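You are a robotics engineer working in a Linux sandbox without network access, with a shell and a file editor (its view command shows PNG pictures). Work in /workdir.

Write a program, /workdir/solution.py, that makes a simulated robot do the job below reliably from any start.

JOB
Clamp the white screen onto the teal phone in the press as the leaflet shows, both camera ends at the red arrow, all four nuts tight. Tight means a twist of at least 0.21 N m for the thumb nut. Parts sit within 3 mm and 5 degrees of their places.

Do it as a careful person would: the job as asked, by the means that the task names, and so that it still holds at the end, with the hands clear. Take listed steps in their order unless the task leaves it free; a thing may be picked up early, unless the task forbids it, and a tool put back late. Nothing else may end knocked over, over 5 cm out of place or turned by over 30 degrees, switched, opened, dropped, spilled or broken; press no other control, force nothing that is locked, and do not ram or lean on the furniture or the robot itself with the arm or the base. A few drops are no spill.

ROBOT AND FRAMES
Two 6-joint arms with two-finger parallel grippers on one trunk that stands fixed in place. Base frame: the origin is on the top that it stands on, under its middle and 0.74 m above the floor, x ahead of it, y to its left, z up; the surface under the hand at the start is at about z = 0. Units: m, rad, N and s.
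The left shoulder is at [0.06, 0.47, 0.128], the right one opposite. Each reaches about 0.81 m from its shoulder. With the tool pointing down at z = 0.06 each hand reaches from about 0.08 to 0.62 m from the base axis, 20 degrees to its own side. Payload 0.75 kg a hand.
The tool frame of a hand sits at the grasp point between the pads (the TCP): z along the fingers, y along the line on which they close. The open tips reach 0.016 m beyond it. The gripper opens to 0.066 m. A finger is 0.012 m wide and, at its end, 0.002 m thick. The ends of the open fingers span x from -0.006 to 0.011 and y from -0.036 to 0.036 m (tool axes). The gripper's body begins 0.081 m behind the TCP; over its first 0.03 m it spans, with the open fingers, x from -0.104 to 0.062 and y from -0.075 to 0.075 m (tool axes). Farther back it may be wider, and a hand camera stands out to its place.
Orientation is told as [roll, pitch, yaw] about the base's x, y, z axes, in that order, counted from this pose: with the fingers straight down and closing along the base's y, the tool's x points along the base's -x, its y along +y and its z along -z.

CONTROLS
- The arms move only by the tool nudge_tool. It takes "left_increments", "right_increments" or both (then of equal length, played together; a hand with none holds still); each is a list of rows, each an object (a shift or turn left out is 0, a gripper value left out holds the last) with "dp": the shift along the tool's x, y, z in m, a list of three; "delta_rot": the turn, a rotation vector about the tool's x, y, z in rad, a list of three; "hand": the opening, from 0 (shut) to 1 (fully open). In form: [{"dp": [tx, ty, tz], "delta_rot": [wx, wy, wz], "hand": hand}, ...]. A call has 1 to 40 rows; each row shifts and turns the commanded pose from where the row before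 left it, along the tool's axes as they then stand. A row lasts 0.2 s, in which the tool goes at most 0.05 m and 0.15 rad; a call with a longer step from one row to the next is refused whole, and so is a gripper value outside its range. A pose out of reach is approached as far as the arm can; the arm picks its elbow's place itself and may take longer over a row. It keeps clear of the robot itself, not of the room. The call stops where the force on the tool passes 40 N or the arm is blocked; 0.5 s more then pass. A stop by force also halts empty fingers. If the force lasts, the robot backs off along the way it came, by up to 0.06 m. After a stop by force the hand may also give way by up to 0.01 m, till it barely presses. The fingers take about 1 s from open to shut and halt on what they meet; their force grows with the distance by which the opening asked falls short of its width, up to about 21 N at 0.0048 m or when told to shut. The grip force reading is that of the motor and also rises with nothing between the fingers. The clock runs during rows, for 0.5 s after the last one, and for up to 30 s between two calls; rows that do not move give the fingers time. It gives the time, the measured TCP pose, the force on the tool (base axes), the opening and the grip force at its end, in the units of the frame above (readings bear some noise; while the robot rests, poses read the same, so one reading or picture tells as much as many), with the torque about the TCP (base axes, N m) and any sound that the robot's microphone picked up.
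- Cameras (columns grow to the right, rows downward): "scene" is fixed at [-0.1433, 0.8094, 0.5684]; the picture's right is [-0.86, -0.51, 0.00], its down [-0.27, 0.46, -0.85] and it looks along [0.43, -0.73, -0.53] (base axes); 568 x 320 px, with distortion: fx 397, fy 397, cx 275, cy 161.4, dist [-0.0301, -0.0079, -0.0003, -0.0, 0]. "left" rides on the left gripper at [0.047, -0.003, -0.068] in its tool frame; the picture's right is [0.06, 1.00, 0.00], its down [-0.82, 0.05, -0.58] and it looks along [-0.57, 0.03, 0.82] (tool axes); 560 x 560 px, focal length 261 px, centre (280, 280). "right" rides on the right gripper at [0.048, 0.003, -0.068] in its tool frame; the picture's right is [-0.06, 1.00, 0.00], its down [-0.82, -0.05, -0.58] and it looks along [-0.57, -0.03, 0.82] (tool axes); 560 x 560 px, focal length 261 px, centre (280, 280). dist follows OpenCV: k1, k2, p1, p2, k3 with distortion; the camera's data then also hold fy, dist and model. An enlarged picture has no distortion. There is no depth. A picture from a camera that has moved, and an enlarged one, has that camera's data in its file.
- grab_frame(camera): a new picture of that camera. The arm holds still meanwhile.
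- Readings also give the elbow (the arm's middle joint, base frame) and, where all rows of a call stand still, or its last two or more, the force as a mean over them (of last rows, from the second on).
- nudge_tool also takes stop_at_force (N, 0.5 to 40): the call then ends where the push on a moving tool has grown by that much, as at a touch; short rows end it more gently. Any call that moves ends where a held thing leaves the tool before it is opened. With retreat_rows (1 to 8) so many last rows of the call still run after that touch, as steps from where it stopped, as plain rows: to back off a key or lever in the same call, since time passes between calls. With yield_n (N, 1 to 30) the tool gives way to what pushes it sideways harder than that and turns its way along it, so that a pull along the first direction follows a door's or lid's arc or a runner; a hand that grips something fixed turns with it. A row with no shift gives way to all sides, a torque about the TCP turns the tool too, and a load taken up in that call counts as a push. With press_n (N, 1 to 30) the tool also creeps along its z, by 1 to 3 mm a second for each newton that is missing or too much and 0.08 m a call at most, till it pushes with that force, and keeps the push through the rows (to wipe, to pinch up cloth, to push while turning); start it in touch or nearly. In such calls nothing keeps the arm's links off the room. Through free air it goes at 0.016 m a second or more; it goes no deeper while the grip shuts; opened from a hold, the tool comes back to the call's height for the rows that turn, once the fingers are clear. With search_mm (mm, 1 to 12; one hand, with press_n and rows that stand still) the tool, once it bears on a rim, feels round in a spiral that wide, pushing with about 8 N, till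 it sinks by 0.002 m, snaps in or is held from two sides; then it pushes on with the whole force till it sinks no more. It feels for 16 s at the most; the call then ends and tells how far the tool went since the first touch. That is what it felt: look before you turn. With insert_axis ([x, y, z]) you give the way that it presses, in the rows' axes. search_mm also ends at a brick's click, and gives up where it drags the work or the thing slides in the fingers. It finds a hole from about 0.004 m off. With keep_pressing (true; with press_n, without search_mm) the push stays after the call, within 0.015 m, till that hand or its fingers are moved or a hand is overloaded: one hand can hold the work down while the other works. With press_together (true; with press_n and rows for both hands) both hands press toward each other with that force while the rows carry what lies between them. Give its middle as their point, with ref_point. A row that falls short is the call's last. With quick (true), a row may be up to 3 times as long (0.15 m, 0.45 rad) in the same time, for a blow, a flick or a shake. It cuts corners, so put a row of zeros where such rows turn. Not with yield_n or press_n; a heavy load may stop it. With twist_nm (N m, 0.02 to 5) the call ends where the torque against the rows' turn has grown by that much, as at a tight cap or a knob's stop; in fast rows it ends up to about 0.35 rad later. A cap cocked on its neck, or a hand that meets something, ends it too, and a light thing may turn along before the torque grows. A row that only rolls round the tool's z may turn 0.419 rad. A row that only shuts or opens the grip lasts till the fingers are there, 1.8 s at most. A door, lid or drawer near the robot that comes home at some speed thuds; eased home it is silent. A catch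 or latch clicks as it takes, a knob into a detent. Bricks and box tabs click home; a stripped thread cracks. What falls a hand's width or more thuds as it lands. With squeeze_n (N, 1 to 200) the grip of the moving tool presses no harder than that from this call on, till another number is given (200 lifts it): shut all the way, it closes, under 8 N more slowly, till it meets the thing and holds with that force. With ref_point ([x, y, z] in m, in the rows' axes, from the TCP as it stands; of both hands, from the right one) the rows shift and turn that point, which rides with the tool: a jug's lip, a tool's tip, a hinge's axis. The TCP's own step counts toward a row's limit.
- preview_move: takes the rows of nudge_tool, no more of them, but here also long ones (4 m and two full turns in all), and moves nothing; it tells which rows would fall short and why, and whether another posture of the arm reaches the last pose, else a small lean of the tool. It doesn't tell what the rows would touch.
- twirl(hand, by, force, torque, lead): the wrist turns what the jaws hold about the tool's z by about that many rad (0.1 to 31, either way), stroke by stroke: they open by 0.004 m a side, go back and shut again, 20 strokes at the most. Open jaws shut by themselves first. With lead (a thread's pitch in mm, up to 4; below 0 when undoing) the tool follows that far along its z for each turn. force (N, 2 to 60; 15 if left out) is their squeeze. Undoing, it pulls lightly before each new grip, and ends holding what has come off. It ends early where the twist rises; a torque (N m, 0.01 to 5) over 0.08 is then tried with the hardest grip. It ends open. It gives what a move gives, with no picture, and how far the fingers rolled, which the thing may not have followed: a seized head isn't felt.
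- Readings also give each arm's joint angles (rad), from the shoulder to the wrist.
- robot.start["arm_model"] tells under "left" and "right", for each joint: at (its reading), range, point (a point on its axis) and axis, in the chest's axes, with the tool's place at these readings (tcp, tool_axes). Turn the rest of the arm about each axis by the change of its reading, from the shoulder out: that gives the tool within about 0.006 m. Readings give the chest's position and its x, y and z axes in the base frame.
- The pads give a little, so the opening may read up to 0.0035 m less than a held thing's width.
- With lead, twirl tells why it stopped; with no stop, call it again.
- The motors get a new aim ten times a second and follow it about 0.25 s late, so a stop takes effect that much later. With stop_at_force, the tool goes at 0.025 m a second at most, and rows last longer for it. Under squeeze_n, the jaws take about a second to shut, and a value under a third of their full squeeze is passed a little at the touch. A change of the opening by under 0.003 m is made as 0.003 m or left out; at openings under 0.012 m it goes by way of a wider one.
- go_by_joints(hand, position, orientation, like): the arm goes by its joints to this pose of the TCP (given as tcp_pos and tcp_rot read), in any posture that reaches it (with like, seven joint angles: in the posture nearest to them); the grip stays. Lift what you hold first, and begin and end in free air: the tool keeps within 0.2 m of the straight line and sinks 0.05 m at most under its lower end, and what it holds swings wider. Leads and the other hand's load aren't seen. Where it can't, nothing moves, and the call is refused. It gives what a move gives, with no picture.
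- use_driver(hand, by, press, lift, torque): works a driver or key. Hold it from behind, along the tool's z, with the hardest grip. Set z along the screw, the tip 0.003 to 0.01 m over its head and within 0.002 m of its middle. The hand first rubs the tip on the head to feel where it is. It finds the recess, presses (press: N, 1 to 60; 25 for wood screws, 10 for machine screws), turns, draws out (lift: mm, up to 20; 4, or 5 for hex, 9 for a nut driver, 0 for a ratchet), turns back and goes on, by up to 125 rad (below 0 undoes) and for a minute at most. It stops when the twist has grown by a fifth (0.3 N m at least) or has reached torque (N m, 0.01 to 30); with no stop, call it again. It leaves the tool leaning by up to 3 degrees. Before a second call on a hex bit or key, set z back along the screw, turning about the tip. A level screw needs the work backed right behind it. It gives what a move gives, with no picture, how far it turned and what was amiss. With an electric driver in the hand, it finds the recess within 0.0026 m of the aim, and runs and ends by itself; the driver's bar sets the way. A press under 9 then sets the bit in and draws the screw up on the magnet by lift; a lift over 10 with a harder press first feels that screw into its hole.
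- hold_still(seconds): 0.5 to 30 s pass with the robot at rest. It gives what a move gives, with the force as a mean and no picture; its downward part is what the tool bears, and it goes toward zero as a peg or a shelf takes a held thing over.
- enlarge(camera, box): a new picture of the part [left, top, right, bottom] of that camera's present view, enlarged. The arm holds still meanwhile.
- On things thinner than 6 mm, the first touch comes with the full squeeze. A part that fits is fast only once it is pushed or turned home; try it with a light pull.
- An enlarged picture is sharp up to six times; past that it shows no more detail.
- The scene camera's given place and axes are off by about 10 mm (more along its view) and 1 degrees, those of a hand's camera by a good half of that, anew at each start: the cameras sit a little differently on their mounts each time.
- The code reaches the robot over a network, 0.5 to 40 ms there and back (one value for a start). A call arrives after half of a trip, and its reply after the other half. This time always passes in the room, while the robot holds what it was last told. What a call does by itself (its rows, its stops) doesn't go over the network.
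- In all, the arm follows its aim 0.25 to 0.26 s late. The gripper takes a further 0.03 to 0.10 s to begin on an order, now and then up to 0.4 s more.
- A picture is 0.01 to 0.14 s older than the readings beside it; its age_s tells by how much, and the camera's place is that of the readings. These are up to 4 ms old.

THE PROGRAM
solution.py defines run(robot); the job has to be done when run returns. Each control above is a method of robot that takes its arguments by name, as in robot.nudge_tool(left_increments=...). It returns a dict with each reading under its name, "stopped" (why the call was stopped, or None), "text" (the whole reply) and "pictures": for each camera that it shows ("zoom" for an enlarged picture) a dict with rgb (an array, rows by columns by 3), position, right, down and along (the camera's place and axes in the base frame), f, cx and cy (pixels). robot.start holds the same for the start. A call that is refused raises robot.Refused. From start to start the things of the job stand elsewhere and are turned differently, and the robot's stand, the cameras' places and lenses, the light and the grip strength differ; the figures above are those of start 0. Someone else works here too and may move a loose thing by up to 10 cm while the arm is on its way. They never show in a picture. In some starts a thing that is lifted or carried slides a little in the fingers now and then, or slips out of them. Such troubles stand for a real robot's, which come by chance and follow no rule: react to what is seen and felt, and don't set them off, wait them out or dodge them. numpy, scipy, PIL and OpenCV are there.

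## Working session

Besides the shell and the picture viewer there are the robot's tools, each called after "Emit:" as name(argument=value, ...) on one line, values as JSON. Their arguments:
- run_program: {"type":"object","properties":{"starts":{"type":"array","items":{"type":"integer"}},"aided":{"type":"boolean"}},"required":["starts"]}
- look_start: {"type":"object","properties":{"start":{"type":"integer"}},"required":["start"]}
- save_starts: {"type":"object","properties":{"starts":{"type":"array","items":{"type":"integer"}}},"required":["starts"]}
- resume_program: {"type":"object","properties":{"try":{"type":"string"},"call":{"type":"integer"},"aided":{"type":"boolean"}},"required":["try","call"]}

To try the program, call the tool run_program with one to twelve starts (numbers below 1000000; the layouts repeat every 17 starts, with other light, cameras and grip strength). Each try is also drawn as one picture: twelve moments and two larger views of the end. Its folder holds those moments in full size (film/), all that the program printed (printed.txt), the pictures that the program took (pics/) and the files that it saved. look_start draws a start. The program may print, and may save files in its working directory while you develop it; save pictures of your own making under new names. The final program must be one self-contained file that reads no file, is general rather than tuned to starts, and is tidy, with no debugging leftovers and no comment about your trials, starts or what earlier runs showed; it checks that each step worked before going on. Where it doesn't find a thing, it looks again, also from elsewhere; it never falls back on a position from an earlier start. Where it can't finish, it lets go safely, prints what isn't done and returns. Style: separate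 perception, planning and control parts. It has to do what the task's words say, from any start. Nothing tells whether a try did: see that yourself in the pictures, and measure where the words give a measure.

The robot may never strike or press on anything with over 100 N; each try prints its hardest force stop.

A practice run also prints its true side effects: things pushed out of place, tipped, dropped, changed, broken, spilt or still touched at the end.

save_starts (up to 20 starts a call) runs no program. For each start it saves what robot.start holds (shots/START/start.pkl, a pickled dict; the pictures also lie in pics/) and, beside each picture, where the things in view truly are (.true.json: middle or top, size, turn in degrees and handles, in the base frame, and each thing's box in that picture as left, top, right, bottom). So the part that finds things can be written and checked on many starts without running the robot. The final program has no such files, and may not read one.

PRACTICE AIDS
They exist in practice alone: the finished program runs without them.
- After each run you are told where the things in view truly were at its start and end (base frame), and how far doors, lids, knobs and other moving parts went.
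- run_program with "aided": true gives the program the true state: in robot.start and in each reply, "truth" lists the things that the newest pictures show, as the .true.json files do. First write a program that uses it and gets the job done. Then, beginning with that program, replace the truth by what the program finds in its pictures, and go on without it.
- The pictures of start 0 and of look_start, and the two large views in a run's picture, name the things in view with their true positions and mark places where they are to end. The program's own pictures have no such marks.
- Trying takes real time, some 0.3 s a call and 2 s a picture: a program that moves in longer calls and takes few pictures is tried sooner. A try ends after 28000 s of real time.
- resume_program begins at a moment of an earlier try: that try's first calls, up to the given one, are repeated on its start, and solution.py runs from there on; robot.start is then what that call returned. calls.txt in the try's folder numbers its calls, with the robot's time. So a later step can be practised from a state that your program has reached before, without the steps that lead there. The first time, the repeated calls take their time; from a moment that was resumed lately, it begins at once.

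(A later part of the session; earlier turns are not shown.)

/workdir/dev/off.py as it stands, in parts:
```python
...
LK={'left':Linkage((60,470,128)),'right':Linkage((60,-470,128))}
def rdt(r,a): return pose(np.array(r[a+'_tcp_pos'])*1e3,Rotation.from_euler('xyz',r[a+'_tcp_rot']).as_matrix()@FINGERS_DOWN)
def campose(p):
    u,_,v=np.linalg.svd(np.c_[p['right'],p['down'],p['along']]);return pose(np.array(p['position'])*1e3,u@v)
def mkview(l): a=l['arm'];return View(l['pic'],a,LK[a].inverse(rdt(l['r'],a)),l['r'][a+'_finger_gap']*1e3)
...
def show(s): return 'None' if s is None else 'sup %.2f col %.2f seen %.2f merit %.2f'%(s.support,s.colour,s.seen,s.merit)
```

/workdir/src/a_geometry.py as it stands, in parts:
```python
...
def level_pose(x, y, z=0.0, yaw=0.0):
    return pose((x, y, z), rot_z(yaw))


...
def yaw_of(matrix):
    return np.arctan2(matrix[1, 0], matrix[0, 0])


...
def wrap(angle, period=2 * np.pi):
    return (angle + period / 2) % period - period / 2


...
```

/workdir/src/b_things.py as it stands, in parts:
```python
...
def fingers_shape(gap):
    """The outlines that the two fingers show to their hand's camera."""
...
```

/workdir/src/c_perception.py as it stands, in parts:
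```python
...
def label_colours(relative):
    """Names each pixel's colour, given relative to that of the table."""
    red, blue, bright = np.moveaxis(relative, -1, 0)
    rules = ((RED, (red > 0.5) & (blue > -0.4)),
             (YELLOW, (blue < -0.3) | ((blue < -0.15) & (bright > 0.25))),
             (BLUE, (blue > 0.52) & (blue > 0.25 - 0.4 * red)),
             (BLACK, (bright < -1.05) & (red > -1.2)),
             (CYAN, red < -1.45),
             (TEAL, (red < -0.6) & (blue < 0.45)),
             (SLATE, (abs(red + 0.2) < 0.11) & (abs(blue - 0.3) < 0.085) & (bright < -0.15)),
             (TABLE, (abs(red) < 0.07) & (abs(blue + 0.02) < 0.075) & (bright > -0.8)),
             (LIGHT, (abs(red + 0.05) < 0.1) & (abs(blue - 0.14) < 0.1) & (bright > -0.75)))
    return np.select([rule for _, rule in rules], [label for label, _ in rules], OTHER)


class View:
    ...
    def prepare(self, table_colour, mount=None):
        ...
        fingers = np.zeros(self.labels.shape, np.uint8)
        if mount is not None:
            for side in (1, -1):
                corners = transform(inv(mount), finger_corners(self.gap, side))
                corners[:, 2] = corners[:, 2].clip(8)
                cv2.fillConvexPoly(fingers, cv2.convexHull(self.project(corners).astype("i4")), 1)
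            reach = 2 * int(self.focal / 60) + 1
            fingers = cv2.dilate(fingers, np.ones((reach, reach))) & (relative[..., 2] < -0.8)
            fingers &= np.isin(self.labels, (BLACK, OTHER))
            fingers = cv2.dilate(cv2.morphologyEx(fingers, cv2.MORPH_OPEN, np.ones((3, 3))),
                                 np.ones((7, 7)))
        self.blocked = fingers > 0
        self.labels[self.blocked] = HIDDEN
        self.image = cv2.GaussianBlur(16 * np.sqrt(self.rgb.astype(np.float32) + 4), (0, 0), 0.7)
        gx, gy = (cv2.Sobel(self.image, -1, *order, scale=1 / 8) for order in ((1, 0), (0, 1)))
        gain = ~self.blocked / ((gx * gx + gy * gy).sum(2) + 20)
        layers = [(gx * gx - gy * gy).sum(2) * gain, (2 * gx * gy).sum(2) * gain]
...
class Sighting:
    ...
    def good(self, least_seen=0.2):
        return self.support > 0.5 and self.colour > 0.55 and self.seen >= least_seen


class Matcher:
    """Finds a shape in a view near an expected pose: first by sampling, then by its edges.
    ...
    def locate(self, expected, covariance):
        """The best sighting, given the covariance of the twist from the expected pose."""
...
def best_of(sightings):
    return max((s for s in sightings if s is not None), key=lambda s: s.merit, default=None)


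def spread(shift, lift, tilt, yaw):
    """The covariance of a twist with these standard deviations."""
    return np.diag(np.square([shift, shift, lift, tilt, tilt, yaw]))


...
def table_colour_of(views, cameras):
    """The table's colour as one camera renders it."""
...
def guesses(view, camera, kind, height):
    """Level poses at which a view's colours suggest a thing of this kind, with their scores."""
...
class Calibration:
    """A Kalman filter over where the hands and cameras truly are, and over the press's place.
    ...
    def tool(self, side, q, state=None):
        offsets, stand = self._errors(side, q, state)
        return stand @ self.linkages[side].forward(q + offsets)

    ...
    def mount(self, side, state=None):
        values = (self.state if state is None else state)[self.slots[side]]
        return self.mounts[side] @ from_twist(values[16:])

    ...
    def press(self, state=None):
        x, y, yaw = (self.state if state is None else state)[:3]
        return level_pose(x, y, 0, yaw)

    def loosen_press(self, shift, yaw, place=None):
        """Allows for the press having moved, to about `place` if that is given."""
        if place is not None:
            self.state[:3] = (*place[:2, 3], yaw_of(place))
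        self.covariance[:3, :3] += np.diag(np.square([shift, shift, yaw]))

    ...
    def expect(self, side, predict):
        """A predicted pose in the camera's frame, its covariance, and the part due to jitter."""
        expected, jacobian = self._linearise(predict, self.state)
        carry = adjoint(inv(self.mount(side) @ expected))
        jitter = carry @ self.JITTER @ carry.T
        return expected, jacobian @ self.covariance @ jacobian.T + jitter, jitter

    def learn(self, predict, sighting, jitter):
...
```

View /workdir/tmp/a.png

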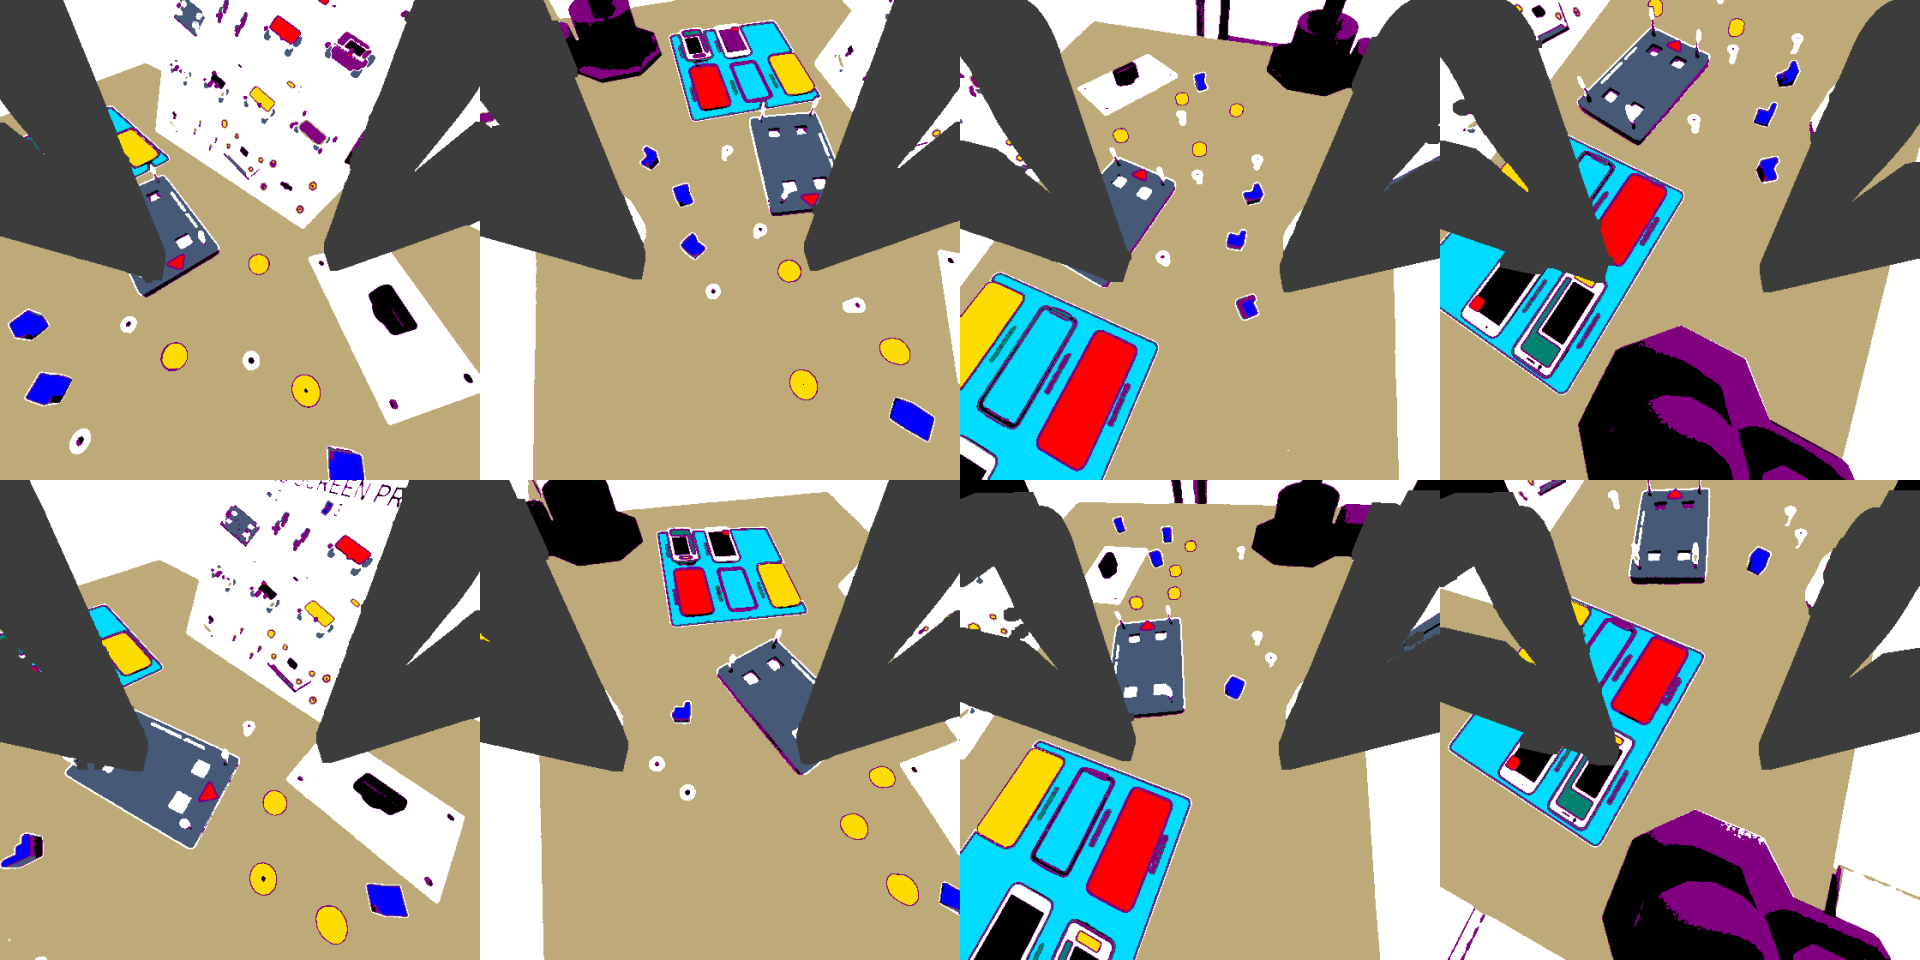

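```bash
cd /workdir && python - <<'E'
s=open('src/c_perception.py').read()
s=s.replace("""             (BLACK, (bright < -1.05) & (red > -1.2)),
             (CYAN, red < -1.45),
             (TEAL, (red < -0.6) & (blue < 0.45)),
             (SLATE, (abs(red + 0.2) < 0.11) & (abs(blue - 0.3) < 0.085) & (bright < -0.15)),
""","""             (SLATE, (abs(red + 0.2) < 0.11) & (abs(blue - 0.3) < 0.085) & (abs(bright + 0.65) < 0.5)),
             (BLACK, (bright < -0.8) & (red > -0.85)),
             (CYAN, red < -1.45),
             (TEAL, (red < -0.6) & (blue < 0.45)),
""").replace("fingers &= np.isin(self.labels, (BLACK, OTHER))","fingers &= self.labels == BLACK")
open('src/c_perception.py','w').write(s)
E
cat > src/d_world.py <<'E'


@dataclass(eq=False)
class Part:
    """A thing of the job: loose at `place`, or fitted at `seat` in the press's frame."""
    kind: Kind
    place: np.ndarray
    seat: np.ndarray = None
    held: bool = False


class World:
    """What the robot believes about the press and the parts, kept up from pictures."""

    def __init__(self, calibration):
        self.calibration = calibration
        self.table_colours = {}
        self.parts = []
        self.has_press = False

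    def prepare(self, view):
        return view.prepare(self.table_colours[view.side], self.calibration.mount(view.side))

    def loose(self, kind=None):
        return [part for part in self.parts if part.seat is None and not part.held
                and kind in (None, part.kind)]

    def place_of(self, part):
        return part.place if part.seat is None else self.calibration.press() @ part.seat

    def things(self, without=()):
        """The kind and pose of everything that stands on the table."""
        things = [(part.kind, self.place_of(part)) for part in self.parts
                  if not part.held and part not in without]
        if self.has_press and BASE not in without:
            things.append((BASE, self.calibration.press()))
        return things

    def matcher(self, view, shape, without=(), carried=None):
        """A matcher that knows what stands in the way; `carried` is a kind and its pose in the tool."""
        into = inv(self.calibration.camera(view))
        screens = [(kind.shape, into @ place) for kind, place in self.things(without)]
        if carried:
            screens.append((carried[0].shape, inv(self.calibration.mount(view.side)) @ carried[1]))
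        return Matcher(view, shape, screens)

    def learn_mount(self, view):
        """Learns where a camera sits on its hand from how it sees the fingers."""
        def predict(state):
            return inv(self.calibration.mount(view.side, state))
        view.prepare(self.table_colours[view.side])
        expected, covariance, _ = self.calibration.expect(view.side, predict)
        sighting = Matcher(view, fingers_shape(view.gap)).locate(expected, covariance)
        if sighting is None or not sighting.good():
            return False
        self.calibration.learn(predict, sighting, spread(0.1, 0.1, 0.002, 0.002))
        return True

    def sight_press(self, view, carried=None, learn=True, least_support=0.6):
        """The press's pose as this view has it, or None; the calibration learns from it."""
        def predict(state):
            return inv(self.calibration.camera(view, state)) @ self.calibration.press(state)
        expected, covariance, jitter = self.calibration.expect(view.side, predict)
        sighting = self.matcher(view, BASE.shape, [BASE], carried).locate(expected, 2 * covariance)
        if sighting is None or not sighting.good(0.1) or sighting.support < least_support:
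            return None
        if learn:
            self.calibration.learn(predict, sighting, jitter)
        return self.calibration.camera(view) @ sighting.place

    def find_press(self, views):
        """Looks for the press anywhere in these views."""
        found = [(score, place, view) for view in views
                 for score, place in guesses(view, self.calibration.camera(view), BASE, 0)]
        before = self.calibration.state.copy(), self.calibration.covariance.copy()
        for _, place, view in sorted(found, key=lambda entry: -entry[0])[:8]:
            camera = self.calibration.camera(view)
            fixed = inv(place) @ camera
            _, covariance, _ = self.calibration.expect(
                view.side, lambda state: inv(self.calibration.camera(view, state)) @ place)
            matcher = self.matcher(view, BASE.shape, [BASE])
            sighting = best_of(matcher.locate(inv(fixed) @ level_pose(0, 0, 0, turn),
                                              0.3 * covariance + spread(6, 3, 0.01, 0.06))
                               for turn in (0, np.pi))
            if sighting and sighting.good(0.4) and sighting.support > 0.6:
                def predict(state):
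                    return inv(self.calibration.camera(view, state)) @ self.calibration.press(state)
                self.calibration.loosen_press(100, 0.5, camera @ sighting.place)
                self.calibration.learn(predict, sighting, self.calibration.expect(view.side, predict)[2])
                self.has_press = True
                return True
        return False

    def sight(self, view, kind, place, covariance, without=(), turns=(0,)):
        """A sighting of a thing near `place`, or of its best turn about its own axis."""
        matcher = self.matcher(view, kind.shape, without)
        expected = inv(self.calibration.camera(view)) @ place
        sighting = best_of(matcher.locate(expected @ level_pose(0, 0, 0, turn), covariance)
                           for turn in turns)
        return sighting if sighting is not None and sighting.good() else None

    def scan(self, views, kind):
        """The poses of all loose things of a kind that these views show."""
        found = [(score, place, view) for view in views
                 for score, place in guesses(view, self.calibration.camera(view), kind, kind.rest)]
        places = []
        for _, place, view in sorted(found, key=lambda entry: -entry[0])[:24]:
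            if any(norm(place[:2, 3] - other[:2, 3]) < kind.high[1] + 12 for other in places):
                continue
            turns = np.arange(4) * np.pi / 2 if kind is BLOCK else (0,)
            sighting = self.sight(view, kind, place, spread(3, 2, 0.012, min(0.25, 6 / kind.radius)),
                                  self.loose(kind), turns)
            if sighting and sighting.seen > 0.5:
                seen = self.calibration.camera(view) @ sighting.place
                places.append(level_pose(*seen[:2, 3], kind.rest, yaw_of(seen)))
        return places
E
cat > tmp/c3.py <<'E'
exec(open('/workdir/dev/off.py').read())
NAMES={'press base':BASE,'silicone pad':PAD,'teal phone body':PHONE,'screen bezel':BEZEL,'white touch screen':SCREEN,'yellow cushion':CUSHION,'corner block':BLOCK,'spacer sleeve':SLEEVE,'pressure plate':PLATE,'thumb nut':NUT}
def setup(s):
    log=pickle.load(open(f'runs/014_start{s}/log.pkl','rb'));S=log[-1];V=[mkview(l) for l in log[:10]]
    cal=Calibration(LK,{a:inv(rdt(S,a))@campose(S['pictures'][a]) for a in LK});W=World(cal)
    for a in LK:
        vs=[v for v in V if v.side==a];W.table_colours[a]=table_colour_of(vs,[cal.camera(v) for v in vs])
        for v in vs[:2]: W.learn_mount(v)
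    for v in V: W.prepare(v)
    tr={}
    for l in log[:10]+[S]:
        for t in l['truth']: tr[(t['name'],tuple(t['centre']))]=t
    ok=W.find_press(V);u=[W.sight_press(v) is not None for v in V];u=[k or W.sight_press(v) is not None for k,v in zip(u,V)]
    return W,cal,V,list(tr.values()),ok,u
if __name__=='__main__':
  for s in range(100,108):
    t0=time.time();W,cal,V,tr,ok,u=setup(s);out=[]
    b=[t for t in tr if t['name']=='press base'][0]
    print(s,ok,''.join('x' if k else '.' for k in u),'press err',cal.state[:2]-np.array(b['centre'][:2])*1e3,'%.1f'%np.degrees(wrap(cal.state[2]-np.radians(b['yaw']))),'%.1fs'%(time.time()-t0))
    for nm,kind in list(NAMES.items())[1:]:
        t0=time.time();P=W.scan(V,kind);T=[t for t in tr if t['name']==nm];e=[]
        for p in P:
            d=[norm(p[:2,3]-np.array(t['centre'][:2])*1e3) for t in T];k=np.argmin(d)
            e.append('%.0f/%.0f'%(d[k],np.degrees(wrap(yaw_of(p)-np.radians(T[k]['yaw']),kind.period)) if kind.period else 0) if d[k]<25 else '?%.0f,%.0f'%tuple(p[:2,3]))
        out.append('%s %s %.1fs'%(kind.name.split()[-1],' '.join(e),time.time()-t0))
    print('    ',' | '.join(out))
E
python tmp/c3.py
```

```text
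100 True xxx..xxx.x press err [-3.83  1.19] 0.0 3.7s
     pad 6/-1 0.2s | phone 4/-1 0.7s | bezel  2.1s | screen 3/-1 0.3s | cushion 7/-1 0.4s | block 4/1 6/0 5/0 4/-0 0.9s | sleeve 5/0 4/0 1.4s | plate 4/-0 2.0s | nut ?309,-260 ?187,-258 4/-0 4/1 0.5s
101 True xxx..xxx.. press err [-0.47 -7.11] -1.0 3.5s
     pad 12/-3 ?292,368 0.2s | phone 12/-2 0.7s | bezel  2.1s | screen 11/-1 0.2s | cushion 10/-2 ?434,353 0.4s | block 5/-1 8/80 5/1 8/1 0.9s | sleeve 5/0 4/0 6/0 8/0 1.3s | plate 10/-1 2.0s | nut 3/-8 ?277,-149 ?224,-127 ?274,-269 0.5s
102 True xxx..xxx.x press err [-2.95  3.02] 0.0 3.5s
     pad 6/-1 ?271,308 ?237,316 0.3s | phone 5/-1 0.8s | bezel 5/-0 2.2s | screen 5/-0 0.3s | cushion 6/0 ?399,222 0.3s | block 4/0 4/-1 5/2 2/-0 0.9s | sleeve 3/0 1.4s | plate 4/-0 ?558,4 2.0s | nut 4/6 ?351,-241 ?314,-327 ?341,-176 0.5s
103 True xxx..xxx.. press err [-2.69  1.76] 0.0 3.4s
     pad 5/-1 ?218,256 0.3s | phone 4/0 0.7s | bezel 4/-0 1.9s | screen 4/-0 0.3s | cushion 7/0 ?356,174 0.3s | block 2/-0 1/-0 3/-1 3/-0 0.8s | sleeve 3/0 4/0 1.3s | plate 3/0 ?610,-147 1.8s | nut ?305,-408 ?316,-312 ?369,-196 2/0 0.5s
104 True xxx.xxxx.x press err [ 3.29 -7.16] -0.7 3.4s
     pad 8/-1 0.3s | phone 11/-1 0.5s | bezel  2.1s | screen 13/-1 0.3s | cushion 10/-1 0.3s | block 10/174 6/-0 5/-1 5/-2 1.0s | sleeve 4/0 8/0 7/0 1.3s | plate 9/-1 1.9s | nut ?346,-302 7/4 5/8 ?259,-333 0.4s
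105 True xxx.xxxx.. press err [-4.5  -5.92] -0.5 3.2s
     pad 6/-1 24/-0 0.3s | phone 5/-1 0.8s | bezel  2.1s | screen 6/-0 0.3s | cushion 14/-1 0.4s | block 12/-0 8/-1 12/-0 10/-0 0.9s | sleeve 10/0 11/0 7/0 8/0 1.1s | plate 13/-1 2.0s | nut 9/-2 ?386,-233 ?391,-513 ?452,-178 0.5s
106 True xxx.xxxx.. press err [-1.61  4.73] 1.0 3.3s
     pad 1/1 ?227,233 0.3s | phone 5/2 0.4s | bezel  2.0s | screen 7/1 0.4s | cushion 6/1 0.4s | block 3/1 2/2 3/1 4/1 1.1s | sleeve 6/0 4/0 1.3s | plate 6/1 2.0s | nut ?304,-308 2/-1 ?278,-397 3/-10 0.5s
107 True xxx..xxx.. press err [-0.82  0.74] 0.2 3.3s
     pad 0/-0 ?316,145 0.3s | phone 1/-0 0.9s | bezel  2.0s | screen 2/-0 0.3s | cushion 8/0 0.5s | block 1/-0 1/0 0/-2 1/1 0.9s | sleeve 0/0 1/0 1/0 1/0 1.3s | plate 0/0 2.1s | nut ?359,-332 ?345,-239 2/10 1/13 0.6s
```

```bash
cd /workdir && ls -la . src dev tmp runs | head -150
```

```text
.:
total 48
drwxr-xr-x  9 agent agent 4096 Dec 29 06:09 .
drwxr-xr-x 22 root  root  4096 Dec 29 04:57 ..
drwxr-xr-x  2 agent agent 4096 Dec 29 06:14 dev
drwxr-xr-x  2 agent agent 4096 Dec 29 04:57 pics
drwxr-xr-x 23 agent agent 4096 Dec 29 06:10 runs
drwxr-xr-x 19 agent agent 4096 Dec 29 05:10 shots
-rw-r--r--  1 agent agent 4736 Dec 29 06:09 solution.py
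drwxr-xr-x  2 agent agent 4096 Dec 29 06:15 src
drwxr-xr-x  3 agent agent 4096 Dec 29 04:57 start0
drwxr-xr-x  2 agent agent 4096 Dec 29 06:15 tmp

dev:
total 64
drwxr-xr-x 2 agent agent 4096 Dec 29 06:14 .
drwxr-xr-x 9 agent agent 4096 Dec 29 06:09 ..
-rw-r--r-- 1 agent agent 1632 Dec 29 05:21 bundle.py
-rw-r--r-- 1 agent agent 1389 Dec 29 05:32 cal9.py
-rw-r--r-- 1 agent agent 1297 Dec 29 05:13 e1.py
-rw-r--r-- 1 agent agent 1316 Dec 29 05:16 e2.py
-rw-r--r-- 1 agent agent 1328 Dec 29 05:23 e3.py
-rw-r--r-- 1 agent agent 1896 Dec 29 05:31 e4.py
-rw-r--r-- 1 agent agent  947 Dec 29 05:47 e5.py
-rw-r--r-- 1 agent agent 1542 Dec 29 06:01 e6.py
-rw-r--r-- 1 agent agent 1019 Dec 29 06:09 e7.py
-rw-r--r-- 1 agent agent 1187 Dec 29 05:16 kin0.py
-rw-r--r-- 1 agent agent 2530 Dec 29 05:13 lib0.py
-rw-r--r-- 1 agent agent 1657 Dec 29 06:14 off.py
-rw-r--r-- 1 agent agent 6814 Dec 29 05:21 vis0.py

runs:
total 92
drwxr-xr-x 23 agent agent 4096 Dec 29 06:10 .
drwxr-xr-x  9 agent agent 4096 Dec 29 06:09 ..
drwxr-xr-x  3 agent agent 4096 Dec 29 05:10 002_start1
drwxr-xr-x  4 agent agent 4096 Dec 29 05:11 003_start0
drwxr-xr-x  4 agent agent 4096 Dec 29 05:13 004_start0
drwxr-xr-x  4 agent agent 4096 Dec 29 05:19 005_start7
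drwxr-xr-x  4 agent agent 4096 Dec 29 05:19 005_start9
drwxr-xr-x  4 agent agent 4096 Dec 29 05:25 006_start9
drwxr-xr-x  4 agent agent 4096 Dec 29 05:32 007_start9
drwxr-xr-x  4 agent agent 4096 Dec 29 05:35 008_start9
drwxr-xr-x  4 agent agent 4096 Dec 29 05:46 009_start9
drwxr-xr-x  4 agent agent 4096 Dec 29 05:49 010_start9
drwxr-xr-x  4 agent agent 4096 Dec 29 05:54 011_start9
drwxr-xr-x  4 agent agent 4096 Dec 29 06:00 012_start9
drwxr-xr-x  4 agent agent 4096 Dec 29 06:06 013_start9
drwxr-xr-x  4 agent agent 4096 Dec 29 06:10 014_start100
drwxr-xr-x  4 agent agent 4096 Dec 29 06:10 014_start101
drwxr-xr-x  4 agent agent 4096 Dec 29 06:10 014_start102
drwxr-xr-x  4 agent agent 4096 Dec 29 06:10 014_start103
drwxr-xr-x  4 agent agent 4096 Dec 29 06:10 014_start104
drwxr-xr-x  4 agent agent 4096 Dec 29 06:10 014_start105
drwxr-xr-x  4 agent agent 4096 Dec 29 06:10 014_start106
drwxr-xr-x  4 agent agent 4096 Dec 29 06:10 014_start107

src:
total 60
drwxr-xr-x 2 agent agent  4096 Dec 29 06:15 .
drwxr-xr-x 9 agent agent  4096 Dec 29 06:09 ..
-rw-r--r-- 1 agent agent  5320 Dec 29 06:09 a_geometry.py
-rw-r--r-- 1 agent agent 13064 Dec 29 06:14 b_things.py
-rw-r--r-- 1 agent agent 19672 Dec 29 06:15 c_perception.py
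-rw-r--r-- 1 agent agent  5934 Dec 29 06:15 d_world.py

tmp:
total 5120
drwxr-xr-x 2 agent agent    4096 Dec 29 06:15 .
drwxr-xr-x 9 agent agent    4096 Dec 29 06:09 ..
-rw-r--r-- 1 agent agent  391073 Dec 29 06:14 a.png
-rw-r--r-- 1 agent agent     672 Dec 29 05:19 a1.py
-rw-r--r-- 1 agent agent    2096 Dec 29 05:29 a10.py
-rw-r--r-- 1 agent agent     584 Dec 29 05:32 a11.py
-rw-r--r-- 1 agent agent     821 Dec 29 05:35 a12.py
-rw-r--r-- 1 agent agent    3807 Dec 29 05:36 a13.py
-rw-r--r-- 1 agent agent    1318 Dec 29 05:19 a2.py
-rw-r--r-- 1 agent agent     664 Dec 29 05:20 a3.py
-rw-r--r-- 1 agent agent     477 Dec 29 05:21 a4.py
-rw-r--r-- 1 agent agent    1022 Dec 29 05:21 a5.py
-rw-r--r-- 1 agent agent    1860 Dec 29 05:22 a6.py
-rw-r--r-- 1 agent agent     452 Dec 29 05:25 a7.py
-rw-r--r-- 1 agent agent     379 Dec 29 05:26 a8.py
-rw-r--r-- 1 agent agent    3207 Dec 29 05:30 a9.py
-rw-r--r-- 1 agent agent  168901 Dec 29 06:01 b.png
-rw-r--r-- 1 agent agent     964 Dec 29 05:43 b1.py
-rw-r--r-- 1 agent agent     843 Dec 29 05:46 b2.py
-rw-r--r-- 1 agent agent    1150 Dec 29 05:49 b3.py
-rw-r--r-- 1 agent agent     548 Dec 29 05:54 b4.py
-rw-r--r-- 1 agent agent     748 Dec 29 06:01 b5.py
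-rw-r--r-- 1 agent agent    1958 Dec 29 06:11 c1.py
-rw-r--r-- 1 agent agent     927 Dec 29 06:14 c2.py
-rw-r--r-- 1 agent agent    1810 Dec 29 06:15 c3.py
-rw-r--r-- 1 agent agent   27979 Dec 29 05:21 fits.pkl
-rw-r--r-- 1 agent agent     529 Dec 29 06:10 m.py
-rw-r--r-- 1 agent agent     572 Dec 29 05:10 mont.py
-rw-r--r-- 1 agent agent     593 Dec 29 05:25 plot.py
-rw-r--r-- 1 agent agent  151208 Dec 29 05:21 poses.pkl
-rw-r--r-- 1 agent agent 2380785 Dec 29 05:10 scene0.png
-rw-r--r-- 1 agent agent 2003973 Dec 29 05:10 scene1.png
```

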